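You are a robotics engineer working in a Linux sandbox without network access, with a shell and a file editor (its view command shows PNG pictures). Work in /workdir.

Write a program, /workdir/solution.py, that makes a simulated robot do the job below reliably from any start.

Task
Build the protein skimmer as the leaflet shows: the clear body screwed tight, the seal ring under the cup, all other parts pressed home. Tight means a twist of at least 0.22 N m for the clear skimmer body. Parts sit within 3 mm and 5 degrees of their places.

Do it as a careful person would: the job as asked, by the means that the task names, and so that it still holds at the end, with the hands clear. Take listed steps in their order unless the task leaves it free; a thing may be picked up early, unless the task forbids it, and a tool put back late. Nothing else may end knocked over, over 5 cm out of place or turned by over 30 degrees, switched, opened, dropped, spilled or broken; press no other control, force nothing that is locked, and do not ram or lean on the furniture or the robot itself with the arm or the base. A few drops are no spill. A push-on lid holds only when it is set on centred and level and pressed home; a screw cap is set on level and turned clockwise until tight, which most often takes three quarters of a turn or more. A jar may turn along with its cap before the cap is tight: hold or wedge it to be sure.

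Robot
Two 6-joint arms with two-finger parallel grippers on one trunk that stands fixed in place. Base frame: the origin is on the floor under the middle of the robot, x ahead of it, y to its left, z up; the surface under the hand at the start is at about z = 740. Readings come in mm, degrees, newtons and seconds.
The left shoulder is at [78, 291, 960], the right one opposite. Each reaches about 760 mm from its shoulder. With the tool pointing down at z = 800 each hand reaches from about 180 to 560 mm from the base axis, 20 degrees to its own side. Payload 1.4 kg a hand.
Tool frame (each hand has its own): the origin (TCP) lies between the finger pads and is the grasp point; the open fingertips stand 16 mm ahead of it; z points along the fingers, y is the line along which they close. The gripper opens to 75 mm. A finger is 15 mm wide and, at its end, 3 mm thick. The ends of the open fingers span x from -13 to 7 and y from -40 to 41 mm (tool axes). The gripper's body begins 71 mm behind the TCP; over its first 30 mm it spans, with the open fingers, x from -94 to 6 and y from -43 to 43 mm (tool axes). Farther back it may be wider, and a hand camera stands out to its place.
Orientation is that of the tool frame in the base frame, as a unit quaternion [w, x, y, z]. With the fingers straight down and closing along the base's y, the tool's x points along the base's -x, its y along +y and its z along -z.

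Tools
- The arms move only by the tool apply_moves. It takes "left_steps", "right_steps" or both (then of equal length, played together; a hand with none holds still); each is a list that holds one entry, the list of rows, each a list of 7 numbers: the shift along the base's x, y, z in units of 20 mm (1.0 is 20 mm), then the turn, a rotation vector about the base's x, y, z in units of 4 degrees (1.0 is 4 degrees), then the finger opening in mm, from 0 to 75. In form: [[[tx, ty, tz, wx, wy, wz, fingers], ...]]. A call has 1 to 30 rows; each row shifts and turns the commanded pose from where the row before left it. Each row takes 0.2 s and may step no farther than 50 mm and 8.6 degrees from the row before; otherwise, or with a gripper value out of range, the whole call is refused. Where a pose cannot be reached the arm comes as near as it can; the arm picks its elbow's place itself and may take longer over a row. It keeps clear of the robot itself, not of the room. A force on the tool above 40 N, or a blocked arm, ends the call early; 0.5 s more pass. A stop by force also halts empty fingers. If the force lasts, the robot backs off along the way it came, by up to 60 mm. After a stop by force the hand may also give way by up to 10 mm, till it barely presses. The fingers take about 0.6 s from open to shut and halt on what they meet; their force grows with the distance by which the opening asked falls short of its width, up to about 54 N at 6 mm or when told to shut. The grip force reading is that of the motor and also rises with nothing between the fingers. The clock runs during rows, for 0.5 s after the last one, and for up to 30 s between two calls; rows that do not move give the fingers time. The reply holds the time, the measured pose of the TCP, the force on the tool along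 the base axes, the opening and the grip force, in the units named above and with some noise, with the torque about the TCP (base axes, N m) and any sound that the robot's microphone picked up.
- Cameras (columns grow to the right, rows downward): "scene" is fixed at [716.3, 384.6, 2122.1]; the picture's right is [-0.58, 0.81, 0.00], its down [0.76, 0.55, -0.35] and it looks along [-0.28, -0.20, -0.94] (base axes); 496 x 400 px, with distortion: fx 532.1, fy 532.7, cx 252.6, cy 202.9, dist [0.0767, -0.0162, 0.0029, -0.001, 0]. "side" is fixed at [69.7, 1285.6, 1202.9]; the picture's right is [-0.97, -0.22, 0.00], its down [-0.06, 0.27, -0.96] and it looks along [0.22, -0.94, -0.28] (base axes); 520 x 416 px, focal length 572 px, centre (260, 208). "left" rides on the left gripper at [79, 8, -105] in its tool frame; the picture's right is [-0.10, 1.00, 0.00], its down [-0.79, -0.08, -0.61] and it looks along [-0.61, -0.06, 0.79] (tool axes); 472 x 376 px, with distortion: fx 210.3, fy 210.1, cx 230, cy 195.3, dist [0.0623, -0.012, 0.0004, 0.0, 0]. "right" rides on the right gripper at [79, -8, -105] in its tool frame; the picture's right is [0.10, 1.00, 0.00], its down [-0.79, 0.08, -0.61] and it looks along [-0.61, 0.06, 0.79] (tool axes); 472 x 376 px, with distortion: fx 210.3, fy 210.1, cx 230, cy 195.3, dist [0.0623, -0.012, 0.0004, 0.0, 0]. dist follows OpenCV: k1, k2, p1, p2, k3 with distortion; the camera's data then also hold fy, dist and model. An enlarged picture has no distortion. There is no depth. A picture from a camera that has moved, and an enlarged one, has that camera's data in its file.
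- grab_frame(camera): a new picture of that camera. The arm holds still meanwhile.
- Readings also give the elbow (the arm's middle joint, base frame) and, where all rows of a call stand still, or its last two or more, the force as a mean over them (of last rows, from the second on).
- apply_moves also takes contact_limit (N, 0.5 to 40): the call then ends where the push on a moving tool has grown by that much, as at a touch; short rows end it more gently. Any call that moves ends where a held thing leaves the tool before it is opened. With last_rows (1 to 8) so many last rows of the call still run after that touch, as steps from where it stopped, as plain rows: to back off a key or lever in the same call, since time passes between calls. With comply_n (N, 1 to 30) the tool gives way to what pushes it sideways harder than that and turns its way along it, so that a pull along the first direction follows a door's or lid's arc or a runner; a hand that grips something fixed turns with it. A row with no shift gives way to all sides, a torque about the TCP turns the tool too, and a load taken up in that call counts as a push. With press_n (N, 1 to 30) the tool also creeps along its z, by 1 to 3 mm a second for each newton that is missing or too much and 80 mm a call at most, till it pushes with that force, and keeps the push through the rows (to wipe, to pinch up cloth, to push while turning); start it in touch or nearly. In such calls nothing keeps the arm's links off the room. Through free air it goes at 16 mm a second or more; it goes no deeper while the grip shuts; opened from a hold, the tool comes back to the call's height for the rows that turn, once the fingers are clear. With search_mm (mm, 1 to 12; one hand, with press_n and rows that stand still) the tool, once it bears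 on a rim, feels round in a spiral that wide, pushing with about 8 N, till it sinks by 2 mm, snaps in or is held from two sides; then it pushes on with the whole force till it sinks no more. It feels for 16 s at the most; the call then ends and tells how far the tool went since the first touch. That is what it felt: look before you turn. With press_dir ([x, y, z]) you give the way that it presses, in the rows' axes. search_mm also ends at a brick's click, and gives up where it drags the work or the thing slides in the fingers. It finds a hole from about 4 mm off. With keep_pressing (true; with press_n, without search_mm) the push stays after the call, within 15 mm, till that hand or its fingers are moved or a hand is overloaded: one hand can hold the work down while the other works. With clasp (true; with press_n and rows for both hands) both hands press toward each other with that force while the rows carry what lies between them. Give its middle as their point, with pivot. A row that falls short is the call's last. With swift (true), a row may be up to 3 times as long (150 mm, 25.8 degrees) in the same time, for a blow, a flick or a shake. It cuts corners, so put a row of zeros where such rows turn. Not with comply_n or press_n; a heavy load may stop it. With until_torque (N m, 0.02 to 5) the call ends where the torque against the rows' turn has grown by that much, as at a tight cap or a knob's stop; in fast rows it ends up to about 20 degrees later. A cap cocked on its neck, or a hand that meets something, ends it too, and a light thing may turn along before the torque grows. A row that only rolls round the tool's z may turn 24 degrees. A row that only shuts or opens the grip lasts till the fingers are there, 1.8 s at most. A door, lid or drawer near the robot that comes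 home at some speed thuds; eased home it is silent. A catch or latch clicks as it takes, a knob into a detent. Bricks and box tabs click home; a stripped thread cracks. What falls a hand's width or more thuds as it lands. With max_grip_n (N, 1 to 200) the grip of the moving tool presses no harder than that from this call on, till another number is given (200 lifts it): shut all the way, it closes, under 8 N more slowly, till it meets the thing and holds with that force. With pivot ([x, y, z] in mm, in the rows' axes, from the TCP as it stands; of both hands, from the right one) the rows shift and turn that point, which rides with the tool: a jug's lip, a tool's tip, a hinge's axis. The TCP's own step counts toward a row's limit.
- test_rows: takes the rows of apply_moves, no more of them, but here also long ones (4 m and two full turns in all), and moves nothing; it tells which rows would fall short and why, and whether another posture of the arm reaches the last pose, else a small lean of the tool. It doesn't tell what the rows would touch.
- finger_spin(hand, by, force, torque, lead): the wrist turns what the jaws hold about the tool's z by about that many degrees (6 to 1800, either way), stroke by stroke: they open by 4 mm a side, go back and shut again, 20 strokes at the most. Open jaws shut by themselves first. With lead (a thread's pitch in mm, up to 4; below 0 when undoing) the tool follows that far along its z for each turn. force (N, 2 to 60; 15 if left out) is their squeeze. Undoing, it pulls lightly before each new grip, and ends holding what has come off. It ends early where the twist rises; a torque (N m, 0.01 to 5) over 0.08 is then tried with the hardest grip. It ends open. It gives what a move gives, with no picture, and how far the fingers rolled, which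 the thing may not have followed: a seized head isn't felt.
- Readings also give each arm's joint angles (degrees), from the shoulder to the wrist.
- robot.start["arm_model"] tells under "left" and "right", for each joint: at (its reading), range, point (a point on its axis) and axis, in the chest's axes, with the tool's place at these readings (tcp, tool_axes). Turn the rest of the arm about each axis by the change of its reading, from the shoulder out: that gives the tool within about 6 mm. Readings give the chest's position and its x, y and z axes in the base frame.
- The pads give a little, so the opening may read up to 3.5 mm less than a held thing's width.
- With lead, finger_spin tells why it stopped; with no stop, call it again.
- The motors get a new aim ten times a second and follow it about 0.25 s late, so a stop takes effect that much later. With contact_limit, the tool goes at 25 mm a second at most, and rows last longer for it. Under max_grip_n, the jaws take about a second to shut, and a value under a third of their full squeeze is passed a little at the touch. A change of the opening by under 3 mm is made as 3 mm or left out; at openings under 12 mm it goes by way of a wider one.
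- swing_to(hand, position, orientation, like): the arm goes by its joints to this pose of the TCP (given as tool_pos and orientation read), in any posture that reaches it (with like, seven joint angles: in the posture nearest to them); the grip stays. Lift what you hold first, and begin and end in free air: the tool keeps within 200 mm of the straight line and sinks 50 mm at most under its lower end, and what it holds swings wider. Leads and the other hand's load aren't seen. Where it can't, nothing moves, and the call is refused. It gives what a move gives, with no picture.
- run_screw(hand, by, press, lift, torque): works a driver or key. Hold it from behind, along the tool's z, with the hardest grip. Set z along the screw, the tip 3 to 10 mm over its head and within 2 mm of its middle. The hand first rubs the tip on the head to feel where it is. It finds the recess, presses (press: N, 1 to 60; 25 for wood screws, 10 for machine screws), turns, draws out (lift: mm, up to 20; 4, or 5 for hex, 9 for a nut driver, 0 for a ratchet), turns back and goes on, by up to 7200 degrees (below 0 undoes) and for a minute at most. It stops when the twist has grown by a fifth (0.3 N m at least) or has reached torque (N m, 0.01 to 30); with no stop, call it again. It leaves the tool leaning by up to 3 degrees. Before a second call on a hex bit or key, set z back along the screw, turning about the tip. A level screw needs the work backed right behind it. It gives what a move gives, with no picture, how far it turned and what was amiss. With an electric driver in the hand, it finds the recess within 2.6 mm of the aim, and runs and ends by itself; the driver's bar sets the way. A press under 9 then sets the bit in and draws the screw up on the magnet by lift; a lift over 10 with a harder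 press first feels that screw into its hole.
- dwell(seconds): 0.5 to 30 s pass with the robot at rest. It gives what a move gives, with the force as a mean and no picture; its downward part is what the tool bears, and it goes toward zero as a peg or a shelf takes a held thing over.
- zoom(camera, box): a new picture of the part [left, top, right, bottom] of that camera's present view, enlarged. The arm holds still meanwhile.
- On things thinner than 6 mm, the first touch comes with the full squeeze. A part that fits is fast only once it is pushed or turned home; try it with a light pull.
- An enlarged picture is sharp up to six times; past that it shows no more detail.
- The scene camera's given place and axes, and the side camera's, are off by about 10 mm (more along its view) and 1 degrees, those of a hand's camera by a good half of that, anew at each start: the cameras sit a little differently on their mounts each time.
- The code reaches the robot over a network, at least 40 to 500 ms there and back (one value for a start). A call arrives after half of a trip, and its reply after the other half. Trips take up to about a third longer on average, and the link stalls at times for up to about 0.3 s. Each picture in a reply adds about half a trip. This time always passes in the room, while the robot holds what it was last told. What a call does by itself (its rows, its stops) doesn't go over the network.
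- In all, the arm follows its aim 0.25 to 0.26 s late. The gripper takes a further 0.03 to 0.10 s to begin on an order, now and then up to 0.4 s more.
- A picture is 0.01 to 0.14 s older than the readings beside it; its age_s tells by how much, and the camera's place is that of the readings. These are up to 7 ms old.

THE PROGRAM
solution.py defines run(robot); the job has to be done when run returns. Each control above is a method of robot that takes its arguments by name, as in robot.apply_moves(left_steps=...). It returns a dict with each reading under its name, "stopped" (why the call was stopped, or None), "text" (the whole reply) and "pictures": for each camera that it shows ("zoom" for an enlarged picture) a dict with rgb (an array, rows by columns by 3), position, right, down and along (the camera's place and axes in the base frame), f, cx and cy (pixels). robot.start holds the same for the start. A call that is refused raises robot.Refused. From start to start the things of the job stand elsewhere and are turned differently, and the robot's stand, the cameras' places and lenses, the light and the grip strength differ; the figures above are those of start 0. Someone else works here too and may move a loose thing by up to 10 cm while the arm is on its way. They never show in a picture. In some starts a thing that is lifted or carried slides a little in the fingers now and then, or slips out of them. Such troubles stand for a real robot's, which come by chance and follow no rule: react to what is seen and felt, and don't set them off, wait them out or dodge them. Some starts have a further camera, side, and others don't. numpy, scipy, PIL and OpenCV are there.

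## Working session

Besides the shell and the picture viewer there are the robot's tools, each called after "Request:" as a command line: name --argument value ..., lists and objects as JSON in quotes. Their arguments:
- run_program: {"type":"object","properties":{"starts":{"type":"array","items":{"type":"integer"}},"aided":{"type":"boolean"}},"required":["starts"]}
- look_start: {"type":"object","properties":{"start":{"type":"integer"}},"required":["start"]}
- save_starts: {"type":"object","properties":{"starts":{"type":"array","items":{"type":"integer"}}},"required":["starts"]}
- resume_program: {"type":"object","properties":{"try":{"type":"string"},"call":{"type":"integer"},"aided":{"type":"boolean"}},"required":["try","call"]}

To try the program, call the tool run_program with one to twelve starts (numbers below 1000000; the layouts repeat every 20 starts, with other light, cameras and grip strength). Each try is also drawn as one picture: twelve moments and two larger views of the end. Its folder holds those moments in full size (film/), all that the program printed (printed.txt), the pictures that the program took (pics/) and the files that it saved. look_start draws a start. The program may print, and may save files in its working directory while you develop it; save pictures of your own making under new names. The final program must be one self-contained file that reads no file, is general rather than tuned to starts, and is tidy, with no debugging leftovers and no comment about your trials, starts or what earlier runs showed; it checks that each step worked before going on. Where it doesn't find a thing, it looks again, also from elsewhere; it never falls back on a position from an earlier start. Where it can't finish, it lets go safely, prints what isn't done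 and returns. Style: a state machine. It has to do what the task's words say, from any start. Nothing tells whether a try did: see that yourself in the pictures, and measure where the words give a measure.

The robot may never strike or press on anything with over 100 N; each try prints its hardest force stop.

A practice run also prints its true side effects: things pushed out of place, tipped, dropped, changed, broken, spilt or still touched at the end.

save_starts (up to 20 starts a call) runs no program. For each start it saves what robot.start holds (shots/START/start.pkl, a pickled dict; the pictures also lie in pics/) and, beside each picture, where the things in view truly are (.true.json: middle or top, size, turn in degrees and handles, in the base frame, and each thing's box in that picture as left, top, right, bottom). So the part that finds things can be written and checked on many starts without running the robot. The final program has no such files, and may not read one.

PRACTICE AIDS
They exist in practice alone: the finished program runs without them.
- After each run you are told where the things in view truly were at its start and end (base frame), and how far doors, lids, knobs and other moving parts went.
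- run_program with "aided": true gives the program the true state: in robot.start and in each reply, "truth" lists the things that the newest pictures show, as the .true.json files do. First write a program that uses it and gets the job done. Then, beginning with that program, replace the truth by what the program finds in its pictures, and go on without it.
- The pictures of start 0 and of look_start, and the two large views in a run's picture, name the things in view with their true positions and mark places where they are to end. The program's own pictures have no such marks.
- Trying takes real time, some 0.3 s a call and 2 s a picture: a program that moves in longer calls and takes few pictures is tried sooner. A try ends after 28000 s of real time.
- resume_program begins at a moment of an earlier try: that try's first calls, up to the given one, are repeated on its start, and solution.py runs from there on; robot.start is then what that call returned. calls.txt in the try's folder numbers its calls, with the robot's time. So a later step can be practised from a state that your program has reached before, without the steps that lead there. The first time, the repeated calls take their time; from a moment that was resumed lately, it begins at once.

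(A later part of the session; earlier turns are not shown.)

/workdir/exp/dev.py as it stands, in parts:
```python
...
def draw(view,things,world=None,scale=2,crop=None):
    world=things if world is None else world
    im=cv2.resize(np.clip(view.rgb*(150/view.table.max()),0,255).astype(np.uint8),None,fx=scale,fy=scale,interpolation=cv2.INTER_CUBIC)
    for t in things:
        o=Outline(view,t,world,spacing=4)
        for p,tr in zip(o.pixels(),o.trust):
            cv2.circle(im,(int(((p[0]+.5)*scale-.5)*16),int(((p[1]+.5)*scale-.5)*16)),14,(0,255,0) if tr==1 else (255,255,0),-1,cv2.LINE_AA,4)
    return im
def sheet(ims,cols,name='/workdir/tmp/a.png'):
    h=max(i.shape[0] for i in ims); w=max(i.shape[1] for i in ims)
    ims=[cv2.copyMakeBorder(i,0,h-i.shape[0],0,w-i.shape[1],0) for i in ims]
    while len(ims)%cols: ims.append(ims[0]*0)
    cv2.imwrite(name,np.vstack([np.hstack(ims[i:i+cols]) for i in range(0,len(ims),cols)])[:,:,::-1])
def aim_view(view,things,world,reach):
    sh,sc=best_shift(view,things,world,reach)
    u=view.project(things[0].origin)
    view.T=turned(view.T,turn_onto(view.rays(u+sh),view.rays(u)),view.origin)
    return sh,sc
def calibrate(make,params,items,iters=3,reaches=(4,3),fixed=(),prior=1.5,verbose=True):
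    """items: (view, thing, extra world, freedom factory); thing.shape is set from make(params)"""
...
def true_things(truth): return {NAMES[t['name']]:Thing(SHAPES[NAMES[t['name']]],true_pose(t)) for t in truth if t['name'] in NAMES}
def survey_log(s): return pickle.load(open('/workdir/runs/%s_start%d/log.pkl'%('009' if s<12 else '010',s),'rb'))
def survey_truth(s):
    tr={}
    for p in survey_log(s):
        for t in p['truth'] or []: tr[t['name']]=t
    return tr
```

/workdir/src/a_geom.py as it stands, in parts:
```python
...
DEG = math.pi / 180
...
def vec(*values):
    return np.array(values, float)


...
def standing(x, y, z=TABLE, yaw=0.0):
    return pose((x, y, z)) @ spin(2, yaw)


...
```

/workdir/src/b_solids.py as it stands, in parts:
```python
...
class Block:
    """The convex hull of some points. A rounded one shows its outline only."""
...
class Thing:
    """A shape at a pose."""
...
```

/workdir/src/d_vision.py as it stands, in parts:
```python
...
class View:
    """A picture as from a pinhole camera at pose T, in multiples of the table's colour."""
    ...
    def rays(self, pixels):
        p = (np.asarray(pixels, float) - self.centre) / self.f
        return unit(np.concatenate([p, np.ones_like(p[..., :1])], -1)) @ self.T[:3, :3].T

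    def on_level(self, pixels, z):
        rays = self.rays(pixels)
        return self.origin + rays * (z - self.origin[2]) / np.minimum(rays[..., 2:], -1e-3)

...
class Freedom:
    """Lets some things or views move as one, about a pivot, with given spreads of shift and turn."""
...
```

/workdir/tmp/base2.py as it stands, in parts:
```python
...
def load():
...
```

View /workdir/tmp/a.png

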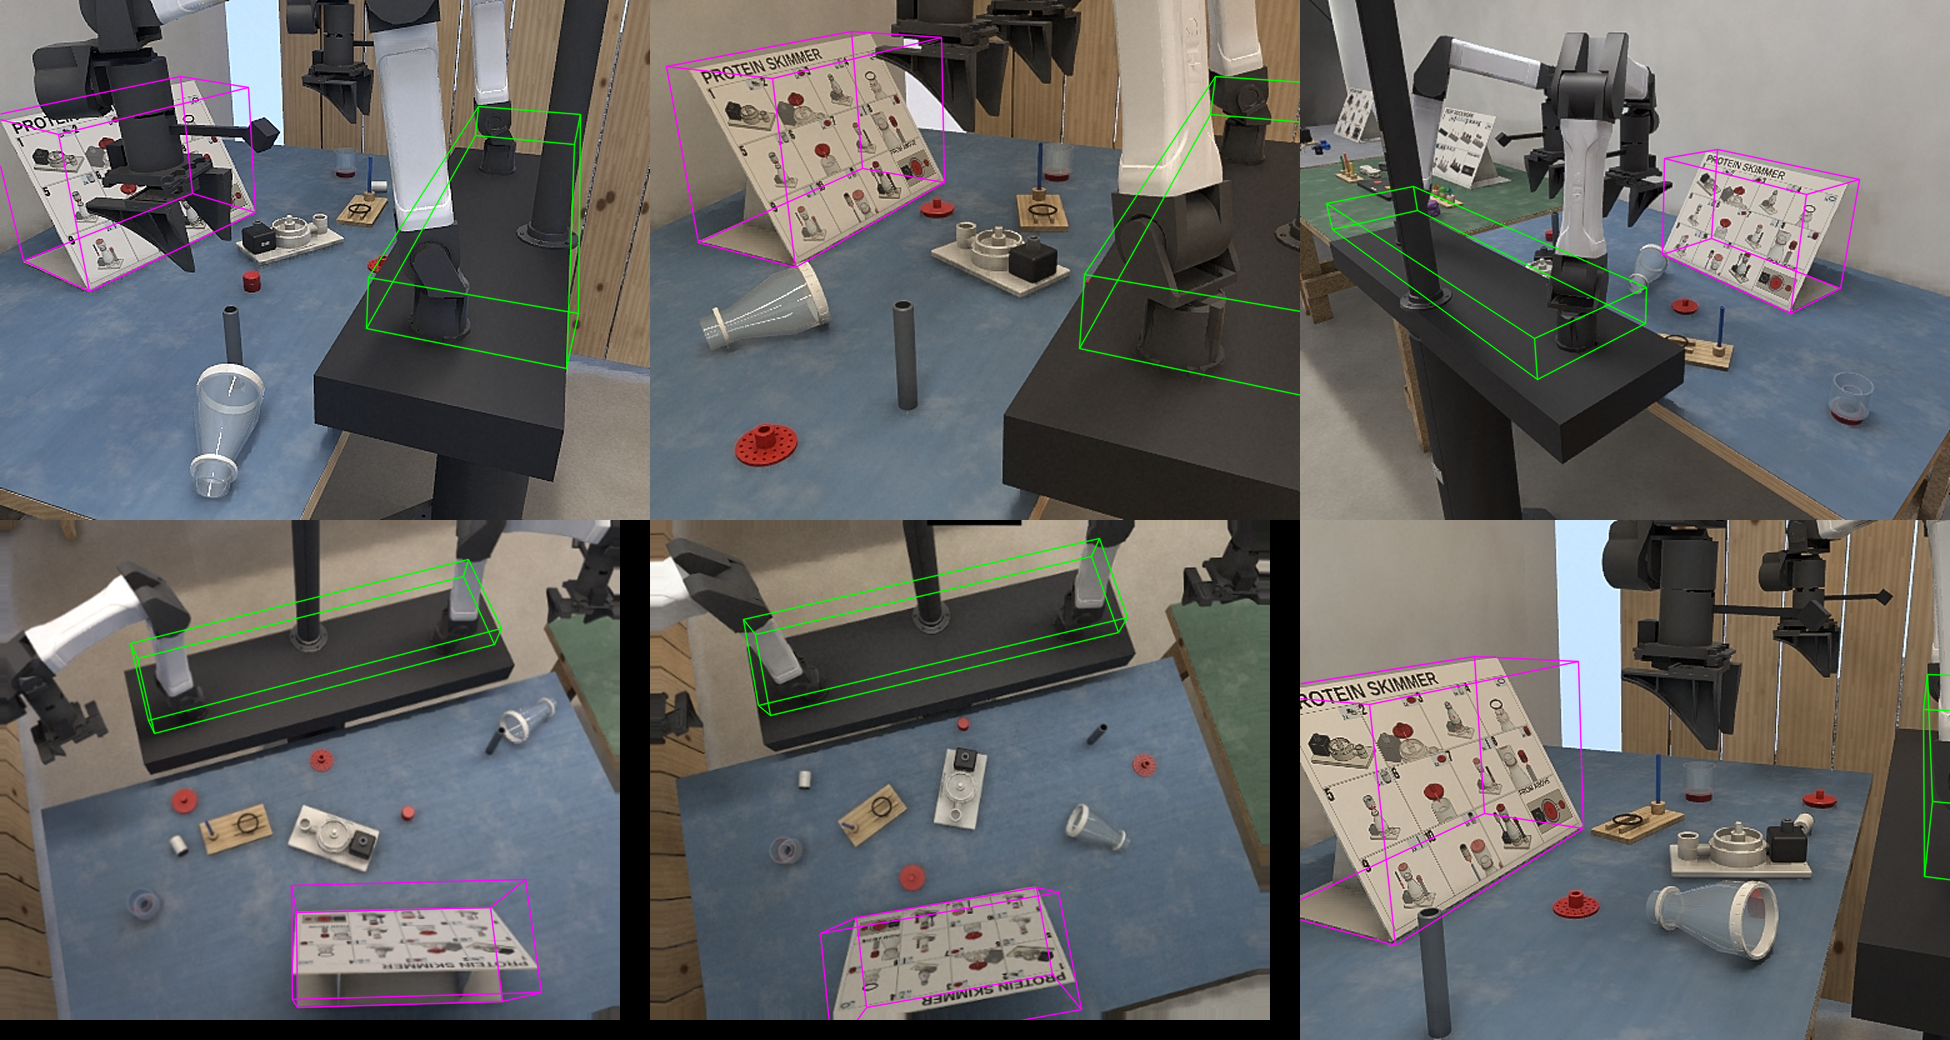

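```bash
cd /workdir && cat > tmp/leaf2.py <<'E'
exec(open('/workdir/exp/dev.py').read())
LF={4:(840,59,-80),6:(721,171,-94),9:(693,-136,-95),10:(691,-23,-105),16:(696,-196,-97)}
def m_bar(p): return [box(BLACK,(p['x0'],-p['y'],p['z0']),(p['x1'],p['y'],p['z1']))]
def m_leaf(p): return [Block(WHITE,[(x,y,z) for x in(-p['w'],p['w']) for y,z in ((p['y0'],0),(p['y0'],2),(p['y1'],p['h']),(p['y1']+2,p['h']-1))]),box(WHITE,(-p['w2'],p['y0']+2,0),(p['w2'],p['y2'],2))]
B=dict(x0=-100,x1=140,y=400,z0=843,z1=893); P=dict(w=210,w2=210,y0=-96,y1=44,h=265,y2=96)
ib=[];il=[]
for s,cam in ((10,'side'),(9,'side'),(16,'side'),(10,'scene'),(9,'scene'),(6,'side'),(16,'scene'),(6,'scene'),(4,'scene')):
    p=survey_log(s)[0] if cam=='scene' else pickle.load(open(f'shots/{s}/start.pkl','rb'))['pictures'][cam]
    v=View(p); TH=true_things(survey_truth(s).values()); W=list(TH.values())
    aim_view(v,W,W,20); fit([(v,t) for t in W],W,[Freedom([v],10,DEG)],(6,3))
    x,y,a=LF[s]
    ib.append((v,Thing(m_bar(B),np.eye(4)),[],lambda v,t:Freedom([t],2,.1*DEG,pivot=vec(0,0,880))))
    il.append((v,Thing(m_leaf(P),standing(x,y,yaw=a*DEG)),[],lambda v,t:Freedom([t],(1,1,.1),(.01*DEG,.01*DEG,.3*DEG))))
calibrate(m_bar,B,ib,6,(8,5),prior=20,verbose=False); calibrate(m_leaf,P,il,6,(6,4),prior=10,verbose=False)
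sheet([draw(a[0],[a[1],b[1]],scale=1) for a,b in zip(ib,il)][:6],3)
E
python3 tmp/leaf2.py
```

```text
{'x0': -94.2, 'x1': 142.03, 'y': 417.66, 'z0': 829.92, 'z1': 888.99}
weak [('x0', 1.42), ('x1', 1.64), ('y', 1.14), ('z0', 2.74), ('z1', 1.88)]
{'w': 210.02, 'w2': 211.04, 'y0': -96.32, 'y1': 51.82, 'h': 266.15, 'y2': 97.57}
weak [('w', 0.31), ('w2', 0.59), ('y0', 0.49), ('y1', 0.6), ('h', 0.57), ('y2', 0.87)]
```

View /workdir/tmp/a.png

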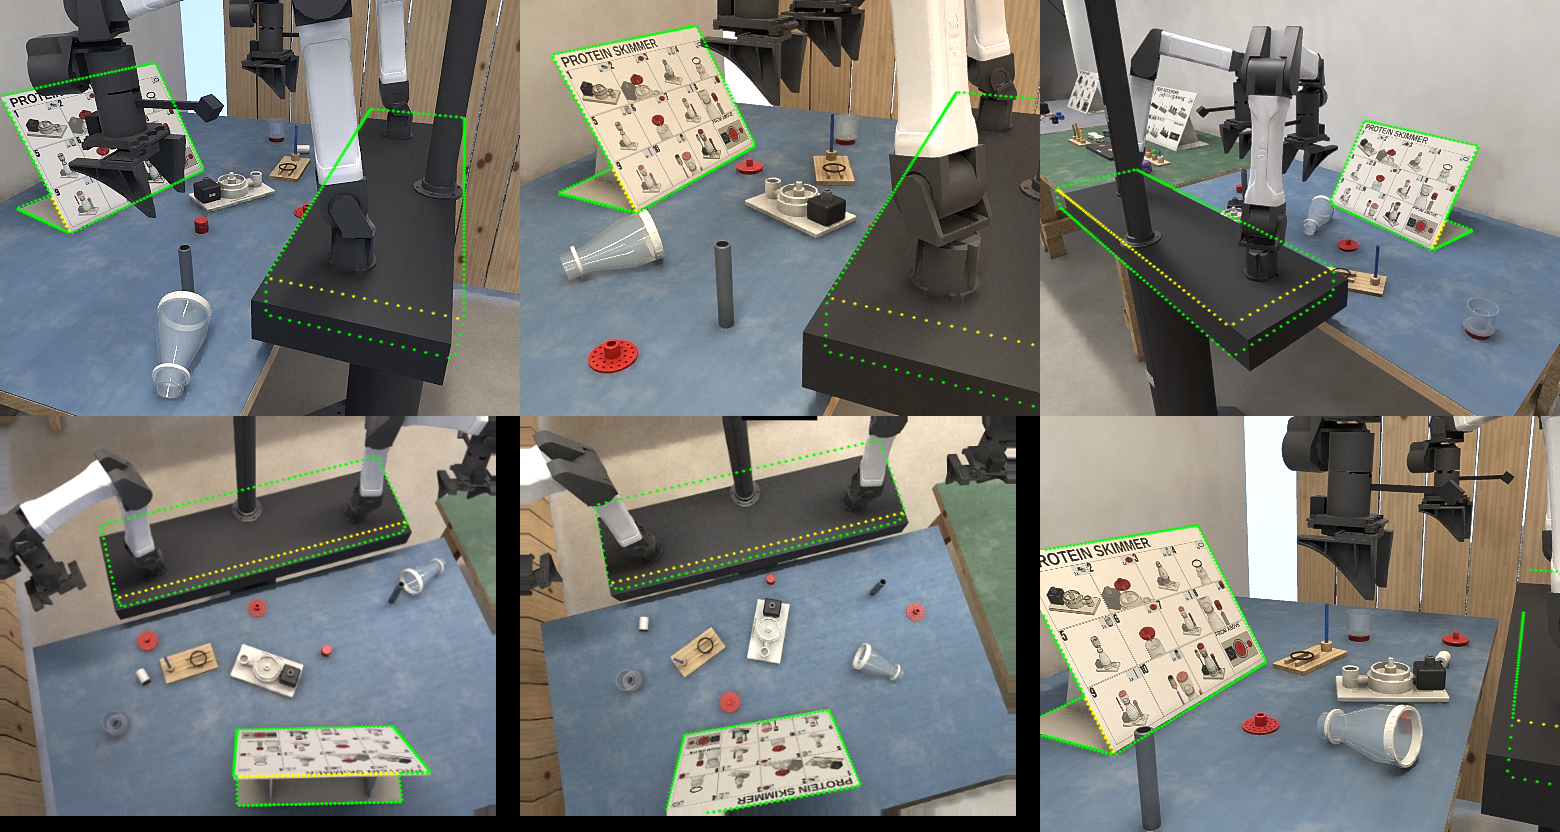

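```bash
cd /workdir && cat > tmp/bar.py <<'E'
exec(open('/workdir/exp/dev.py').read())
def V(s,cam):
    p=survey_log(s)[0] if cam=='scene' else pickle.load(open(f'shots/{s}/start.pkl','rb'))['pictures'][cam]
    v=View(p); TH=true_things(survey_truth(s).values()); W=list(TH.values())
    aim_view(v,W,W,20); fit([(v,t) for t in W],W,[Freedom([v],10,DEG)],(6,3)); return v
def tri(*obs):
    A=0;b=0
    for v,u in obs: d=v.rays(vec(*u)); M=np.eye(3)-np.outer(d,d); A=A+M; b=b+M@v.origin
    return np.linalg.solve(A,b)
a,b,c=V(10,'side'),V(10,'scene'),V(16,'side')
print(tri((a,(252,300)),(b,(410,112))),tri((a,(449,344)),(b,(386,54))))
for z in (880,888,893): print(z,a.on_level(np.array([(252,300),(449,344.)]),z),c.on_level(np.array([(1250-1040,341),(1347-1040,277.)]),z))
for z in (830,840,845): print(z,a.on_level(np.array([(252,340),(444,384.)]),z))
E
python3 tmp/bar.py
```

```text
[156.14 433.25 862.36] [-68.92 441.44 861.57]
880 [[150.64 457.38 880.  ]
 [-76.06 455.66 880.  ]] [[ -91.92 -460.6   880.  ]
 [ 136.95 -451.54  880.  ]]
888 [[146.83 467.11 888.  ]
 [-75.01 465.42 888.  ]] [[ -97.31 -468.15  888.  ]
 [ 127.13 -459.26  888.  ]]
893 [[144.45 473.19 893.  ]
 [-74.35 471.53 893.  ]] [[-100.68 -472.87  893.  ]
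 [ 120.99 -464.1   893.  ]]
830 [[145.77 471.13 830.  ]
 [-79.17 463.6  830.  ]]
840 [[141.68 481.53 840.  ]
 [-77.94 474.17 840.  ]]
845 [[139.64 486.72 845.  ]
 [-77.32 479.46 845.  ]]
```

```bash
cd /workdir && ls -la . src exp tmp | head -120 && cat build.sh
```

```text
.:
total 60
drwxr-xr-x 10 agent agent 4096 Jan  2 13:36 .
drwxr-xr-x 22 root  root  4096 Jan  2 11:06 ..
-rwxr-xr-x  1 agent agent  235 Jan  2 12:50 build.sh
drwxr-xr-x  2 agent agent 4096 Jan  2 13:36 exp
drwxr-xr-x  2 agent agent 4096 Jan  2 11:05 pics
drwxr-xr-x 29 agent agent 4096 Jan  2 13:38 runs
drwxr-xr-x 22 agent agent 4096 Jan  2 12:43 shots
-rw-r--r--  1 agent agent 9243 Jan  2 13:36 solution.py
drwxr-xr-x  2 agent agent 4096 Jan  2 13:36 src
drwxr-xr-x  2 agent agent 4096 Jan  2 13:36 src_old
drwxr-xr-x  3 agent agent 4096 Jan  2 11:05 start0
drwxr-xr-x  2 agent agent 4096 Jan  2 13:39 tmp

exp:
total 40
drwxr-xr-x  2 agent agent 4096 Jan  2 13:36 .
drwxr-xr-x 10 agent agent 4096 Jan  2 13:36 ..
-rw-r--r--  1 agent agent 1981 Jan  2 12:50 common.py
-rw-r--r--  1 agent agent 4872 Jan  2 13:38 dev.py
-rw-r--r--  1 agent agent  990 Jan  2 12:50 e1.py
-rw-r--r--  1 agent agent 3244 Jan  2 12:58 e2.py
-rw-r--r--  1 agent agent 1437 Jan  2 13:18 e3.py
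-rw-r--r--  1 agent agent 2203 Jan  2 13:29 e4.py
-rw-r--r--  1 agent agent  640 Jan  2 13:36 e5.py

src:
total 40
drwxr-xr-x  2 agent agent  4096 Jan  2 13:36 .
drwxr-xr-x 10 agent agent  4096 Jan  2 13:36 ..
-rw-r--r--  1 agent agent  6618 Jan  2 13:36 a_geom.py
-rw-r--r--  1 agent agent  6384 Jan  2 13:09 b_solids.py
-rw-r--r--  1 agent agent  3079 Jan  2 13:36 c_shapes.py
-rw-r--r--  1 agent agent 11370 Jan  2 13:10 d_vision.py

tmp:
total 13664
drwxr-xr-x  2 agent agent    4096 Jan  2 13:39 .
drwxr-xr-x 10 agent agent    4096 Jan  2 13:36 ..
-rw-r--r--  1 agent agent 2040225 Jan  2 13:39 a.png
-rw-r--r--  1 agent agent 1884049 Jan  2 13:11 b.png
-rw-r--r--  1 agent agent    1663 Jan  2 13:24 ba.py
-rw-r--r--  1 agent agent     812 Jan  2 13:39 bar.py
-rw-r--r--  1 agent agent    1471 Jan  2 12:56 base1.py
-rw-r--r--  1 agent agent    1095 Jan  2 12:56 base2.py
-rw-r--r--  1 agent agent    1690 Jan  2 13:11 base3.py
-rw-r--r--  1 agent agent    1941 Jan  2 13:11 fing.py
-rw-r--r--  1 agent agent    1147 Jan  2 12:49 fk.py
-rw-r--r--  1 agent agent    1087 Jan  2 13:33 hand.py
-rw-r--r--  1 agent agent     234 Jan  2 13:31 k.py
-rw-r--r--  1 agent agent    1399 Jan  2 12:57 kin.py
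-rw-r--r--  1 agent agent    2566 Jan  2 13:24 kin2.py
-rw-r--r--  1 agent agent     854 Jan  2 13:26 kin3.py
-rw-r--r--  1 agent agent  108601 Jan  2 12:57 kin4.pkl
-rw-r--r--  1 agent agent    3210 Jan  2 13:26 kin4.py
-rw-r--r--  1 agent agent  249622 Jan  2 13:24 kin5.pkl
-rw-r--r--  1 agent agent 3647349 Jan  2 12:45 leaf.png
-rw-r--r--  1 agent agent    1096 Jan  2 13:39 leaf.py
-rw-r--r--  1 agent agent    1318 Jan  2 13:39 leaf2.py
-rw-r--r--  1 agent agent    4311 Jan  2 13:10 parts.py
-rw-r--r--  1 agent agent    1085 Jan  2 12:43 sheet.py
-rw-r--r--  1 agent agent 3474357 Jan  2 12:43 sheet0.png
-rw-r--r--  1 agent agent 2484567 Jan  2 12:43 sheet1.png
-rw-r--r--  1 agent agent    1378 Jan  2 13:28 stiff.py
-rw-r--r--  1 agent agent    1151 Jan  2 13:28 stiff2.py
#!/bin/bash
# usage: build.sh file... -> solution.py
cd /workdir; for f in "$@"; do cat $f; echo; echo; done | sed -e :a -e '/^\n*$/{$d;N;ba' -e '}' > solution.py; python3 -c "import ast;ast.parse(open('/workdir/solution.py').read())"
```

```bash
cd /workdir && cat src/a_geom.py src/b_solids.py
```

```text
"""Builds the protein skimmer with two soft arms.

The parts are known by their shapes. Their outlines are fitted to the pictures, and one Kalman filter
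turns these fits into the poses of the parts and the errors of the arms and cameras. A state machine
(see Assembly) picks each part, lines it up by sight, presses or screws it home and checks the result.
"""
import math

import cv2
import numpy as np
from scipy.spatial import ConvexHull
from scipy.spatial.transform import Rotation

# ------------------------------------------------------------------ geometry
# Lengths are in mm, angles in radians, poses are 4 x 4 matrices; most functions also take stacks of them.

DEG = math.pi / 180
TABLE = 740.0
EX, EY, EZ = np.eye(3)
LEVEL = np.array([1.0, 1.0, 0.0])


def vec(*values):
    return np.array(values, float)


def norm(v):
    return np.linalg.norm(v, axis=-1)


def unit(v):
    return v / np.maximum(norm(v), 1e-12)[..., None]


def cross(a, b):
    return np.stack([a[..., 1] * b[..., 2] - a[..., 2] * b[..., 1],
                     a[..., 2] * b[..., 0] - a[..., 0] * b[..., 2],
                     a[..., 0] * b[..., 1] - a[..., 1] * b[..., 0]], -1)


def wrap(angle):
    return (angle + math.pi) % (2 * math.pi) - math.pi


def heading(angle):
    return np.stack([np.cos(angle), np.sin(angle), 0 * angle], -1)


def azimuth(v):
    return np.arctan2(v[..., 1], v[..., 0])


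def angle_between(a, b):
    return np.arctan2(norm(cross(a, b)), (a * b).sum(-1))


def rot(turn):
    return cv2.Rodrigues(np.array(turn, float))[0]


def rotvec(R):
    return Rotation.from_matrix(R[..., :3, :3]).as_rotvec()


def turn_onto(a, b):
    """The shortest rotation that takes direction a to direction b."""
    across = cross(a, b)
    if norm(across) < 1e-9:
        across = cross(a, vec(0.6, 0.8, 0) if abs(a[2]) > 0.5 else EZ)
    return rot(unit(across) * angle_between(a, b))


def pose(p=(0, 0, 0), R=np.eye(3)):
    T = np.zeros(np.broadcast_shapes(np.shape(p)[:-1], R.shape[:-2]) + (4, 4))
    T[..., :3, :3], T[..., :3, 3], T[..., 3, 3] = R, p, 1
    return T


def spin(axis, angle):
    """The pose that is turned about the x, y or z axis (0, 1 or 2)."""
    T = np.zeros(np.shape(angle) + (4, 4)) + np.eye(4)
    i, j = (axis + 1) % 3, (axis + 2) % 3
    T[..., i, i] = T[..., j, j] = np.cos(angle)
    T[..., j, i], T[..., i, j] = np.sin(angle), -np.sin(angle)
    return T


def inv(T):
    R = np.swapaxes(T[..., :3, :3], -1, -2)
    return pose(-(R @ T[..., :3, 3:])[..., 0], R)


def at(T, points):
    """Where points that are given in the frame T lie."""
    points = np.asarray(points, float)
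    if points.ndim == 1:
        return T[..., :3, :3] @ points + T[..., :3, 3]
    return points @ np.swapaxes(T[..., :3, :3], -1, -2) + T[..., None, :3, 3]


def shifted(T, shift):
    return pose(T[..., :3, 3] + shift, T[..., :3, :3])


def turned(T, R, about):
    return pose(about - R @ about, R) @ T


def twisted(T, twist, about):
    """T turned about a point by the last three values, and shifted by the first three."""
    return shifted(turned(T, rot(twist[3:]), about), twist[:3])


def twist_between(A, B, about):
    """The twist about a point that takes pose A to pose B."""
    step = B @ inv(A)
    return np.r_[at(step, about) - about, rotvec(step)]


def moved_pivot(old, new):
    """The matrix that restates a twist about one point as a twist about another."""
    M = np.eye(6)
    M[:3, 3:] = cross(np.eye(3), new - old).T
    return M


def standing(x, y, z=TABLE, yaw=0.0):
    return pose((x, y, z)) @ spin(2, yaw)


def blend(A, B, s):
    return twisted(A, s * twist_between(A, B, A[:3, 3]), A[:3, 3])


def gap(A, B):
    """Distance and angle between two poses."""
    return norm(A[..., :3, 3] - B[..., :3, 3]), norm(rotvec(B @ inv(A)))


def tool_pose(p, facing, lean):
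    """A tool pose with level jaws, the fingers leaning from straight down toward `facing`."""
    return pose(p) @ spin(2, facing) @ spin(1, math.pi - lean)


# ------------------------------------------------------------------ kinematics
# Joints: shoulder yaw, three pitches, wrist yaw, roll.

SHOULDER = {"left": vec(60, 300, 960), "right": vec(60, -300, 960)}
SHOULDER_OUT, UPPER_ARM, FOREARM, WRIST_LINK = 20.0, 264.0, (245.0, 60.0), 74.0
WRIST_IN_TOOL = vec(-44, 0, -166.3)
JOINT_LOW = vec(-140, -88, 2, -88, -88, -118) * DEG
JOINT_HIGH = vec(140, 118, 175, 88, 88, 118) * DEG


def chain(side, q):
    """The tool's pose, a point on each joint's axis, and these axes."""
    q = np.moveaxis(q, -1, 0)
    turret = pose(SHOULDER[side]) @ spin(2, q[0])
    upper = turret @ pose((SHOULDER_OUT, 0, 0)) @ spin(1, q[1])
    fore = upper @ pose((0, 0, UPPER_ARM)) @ spin(1, q[2] - math.pi / 2)
    link = fore @ pose((FOREARM[0], 0, FOREARM[1])) @ spin(1, q[3] - math.pi / 2)
    wrist = link @ pose((0, 0, -WRIST_LINK)) @ spin(0, q[4])
    hand = wrist @ spin(2, -q[5]) @ spin(1, math.pi)
    frames = (turret, upper, fore, link, wrist, hand)
    points = np.stack([frame[..., :3, 3] for frame in frames], -2)
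    axes = np.stack([frame[..., :3, k] for frame, k in zip(frames, (2, 1, 1, 1, 0, 2))], -2)
    return hand @ pose(-WRIST_IN_TOOL), points, axes


def forward(side, q):
    return chain(side, q)[0]


def jacobian(side, q):
    """Shift (rows 0 to 2) and turn (rows 3 to 5) of the tool for each joint."""
    T, points, axes = chain(side, q)
    return np.vstack([cross(axes, T[:3, 3] - points).T, axes.T])


def joints(side, T):
    """Joint angles for a tool pose, without regard to their limits; the elbow is straight if it lies too far."""
    w = at(T, WRIST_IN_TOOL) - SHOULDER[side]
    yaw = azimuth(w)
    R = spin(2, -yaw) @ T
    swing = np.arcsin(np.clip(R[..., 1, 2], -1, 1))
    pitch = np.arctan2(-R[..., 0, 2], -R[..., 2, 2])
    R = spin(0, -swing) @ spin(1, -pitch) @ R
    out = norm(w[..., :2]) - SHOULDER_OUT + WRIST_LINK * np.sin(pitch)
    up = w[..., 2] + WRIST_LINK * np.cos(pitch)
    fore = math.hypot(*FOREARM)
    c = np.clip((out ** 2 + up ** 2 - UPPER_ARM ** 2 - fore ** 2) / (2 * UPPER_ARM * fore), -1, 1)
    bend = np.arccos(c)
    shoulder = np.arctan2(out, up) - np.arctan2(fore * np.sin(bend), UPPER_ARM + fore * c)
    elbow = bend + math.atan2(FOREARM[1], FOREARM[0])
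    return np.stack([yaw, shoulder, elbow, wrap(pitch + math.pi - shoulder - elbow), swing,
                     np.arctan2(R[..., 1, 0], -R[..., 0, 0])], -1)


def joint_room(q):
    """How far the nearest joint is from its limit, or the elbow from being stretched."""
    return np.minimum(np.minimum(q - JOINT_LOW, JOINT_HIGH - q).min(-1), (q[..., 2] - 26 * DEG) / 2)
# ------------------------------------------------------------------ solids
# A shape is a list of solids. A solid gives the edges that an eye sees on it and the hits of rays.

UNKNOWN, BLUE_TOP, WHITE, RED, BLACK, GREY, WOOD, BLUE, CLEAR, MILKY, FINGER = range(11)


def dashes(a, b, spacing):
    """Points strewn along the line from a to b, and its direction at each."""
    n = max(1, int(norm(b - a) / spacing))
    s = (np.arange(n)[:, None] + 0.5) / n
    return a + s * (b - a), np.tile(unit(b - a), (n, 1))


class Lathe:
    """A solid of revolution. Its profile of (radius, height) runs outward, up and back in."""

    def __init__(self, colour, profile, place=None, fitted=True):
        self.colour, self.fitted = colour, fitted
        self.place = np.eye(4) if place is None else place
        self.a = np.array(profile, float)
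        self.b = np.roll(self.a, -1, 0)
        step = unit(self.b - self.a)
        self.normals = np.c_[step[:, 1], -step[:, 0]]
        self.corners = self.a[((step * np.roll(step, 1, 0)).sum(1) < 0.85) & (self.a[:, 0] > 0)]
        low, high = self.a[:, 1].min(), self.a[:, 1].max()
        self.middle = vec(0, 0, (low + high) / 2)
        self.bound = math.hypot(self.a[:, 0].max(), (high - low) / 2)

    def edges(self, eye, spacing):
        found = []
        for r, z in self.corners:
            t = np.linspace(0, 2 * math.pi, max(12, int(2 * math.pi * r / spacing)), endpoint=False)
            found.append((np.c_[r * np.cos(t), r * np.sin(t), 0 * t + z],
                          np.c_[-np.sin(t), np.cos(t), 0 * t]))
        for a, b, n in zip(self.a, self.b, self.normals):
            if n[0] < 0.3 or b[1] - a[1] < 2:
                continue
            c = (a[0] + n[1] / n[0] * (a[1] - eye[2])) / max(math.hypot(eye[0], eye[1]), 1e-6)
            for sign in (-1, 1) if abs(c) < 1 else ():
                out = heading(azimuth(eye) + sign * math.acos(c))
                found.append(dashes(out * a[0] + EZ * a[1], out * b[0] + EZ * b[1], spacing))
        return found

    def hits(self, eye, rays):
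        (r0, z0), (r1, z1) = self.a.T, self.b.T
        flat = np.abs(z1 - z0) < 1e-6
        slope = (r1 - r0) / np.where(flat, 1, z1 - z0)
        r_eye = r0 + slope * (eye[2] - z0)
        dx, dy, dz = rays.T[:, :, None]
        qa = dx * dx + dy * dy - (slope * dz) ** 2
        qb = eye[0] * dx + eye[1] * dy - r_eye * slope * dz
        square = qb * qb - qa * (eye[0] ** 2 + eye[1] ** 2 - r_eye ** 2)
        with np.errstate(all="ignore"):
            t = np.where(flat, (z0 - eye[2]) / dz, (-qb - np.sign(self.normals[:, 0]) * np.sqrt(square)) / qa)
            x, y, z = eye[0] + t * dx, eye[1] + t * dy, eye[2] + t * dz
            r = np.hypot(x, y)
            inside = np.where(flat, (r - r0) * (r - r1) <= 0, (z - z0) * (z - z1) <= 0)
        t = np.where(inside & (t > 0), t, np.inf)
        face = t.argmin(1)
        t = t.min(1)
        out = unit((eye + np.where(np.isfinite(t), t, 0)[:, None] * rays) * vec(1, 1, 0))
        return t, out * self.normals[face, :1] + EZ * self.normals[face, 1:]


class Block:
    """The convex hull of some points. A rounded one shows its outline only."""

    def __init__(self, colour, points, rounded=False, fitted=True):
        self.colour, self.rounded, self.fitted = colour, rounded, fitted
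        self.place = np.eye(4)
        self.points = np.array(points, float)
        hull = ConvexHull(self.points)
        self.planes = hull.equations
        self.seams = [(np.delete(hull.simplices[f], k), f, g)
                      for f, around in enumerate(hull.neighbors) for k, g in enumerate(around)
                      if f < g and self.planes[f, :3] @ self.planes[g, :3] < 0.9999]
        self.middle = self.points.mean(0)
        self.bound = np.linalg.norm(self.points - self.middle, axis=1).max()

    def edges(self, eye, spacing):
        front = self.planes @ np.r_[eye, 1] > 0
        found = []
        for ends, f, g in self.seams:
            a, b = self.points[ends]
            crease = front[f] and not self.rounded and self.planes[f, :3] @ self.planes[g, :3] < 0.85
            if (front[f] != front[g] or crease) and norm(b - a) > 2.5:
                found.append(dashes(a, b, spacing))
        return found

    def hits(self, eye, rays):
        rate = rays @ self.planes[:, :3].T
        with np.errstate(all="ignore"):
            t = -(self.planes @ np.r_[eye, 1]) / rate
        entering = np.where(rate < 0, t, -np.inf)
        enter, leave = entering.max(1), np.where(rate > 0, t, np.inf).min(1)
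        return np.where((enter < leave) & (enter > 0), enter, np.inf), self.planes[entering.argmax(1), :3]


def box(colour, low, high, rounding=0.0, fitted=True):
    low, high = np.array(low, float), np.array(high, float)
    signs = np.array([(x, y, z) for x in (-1, 1) for y in (-1, 1) for z in (-1, 1)])
    core = (low + high) / 2 + signs * ((high - low) / 2 - rounding)
    if not rounding:
        return Block(colour, core, fitted=fitted)
    bulge = np.vstack([np.eye(3), (1 - np.eye(3)) / math.sqrt(2)]) * rounding
    return Block(colour, np.vstack([core + signs * b for b in bulge]), rounded=True, fitted=fitted)


class Thing:
    """A shape at a pose."""

    def __init__(self, shape, T):
        self.shape, self.T = shape, T

    @property
    def origin(self):
        return self.T[:3, 3]

    @property
    def axis(self):
        return self.T[:3, 2]


def cast(things, eye, rays):
    """Distance, colour and upward part of the normal where each ray first meets something opaque."""
    with np.errstate(all="ignore"):
        far = np.where(rays[:, 2] < -0.05, (TABLE - 0.5 - eye[2]) / rays[:, 2], np.inf)
    colour = np.where(np.isfinite(far), BLUE_TOP, UNKNOWN)
    up = np.ones(len(rays))
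    far = far + 30
    for thing in things:
        for solid in thing.shape:
            if solid.colour == CLEAR:
                continue
            T = thing.T @ solid.place
            to = at(T, solid.middle) - eye
            near = np.flatnonzero(to @ to - (rays @ to) ** 2 < solid.bound ** 2)
            if len(near):
                t, normal = solid.hits(at(inv(T), eye), rays[near] @ T[:3, :3])
                first = t < far[near]
                near = near[first]
                far[near], colour[near], up[near] = t[first], solid.colour, normal[first] @ T[2, :3]
    return far, colour, up
```

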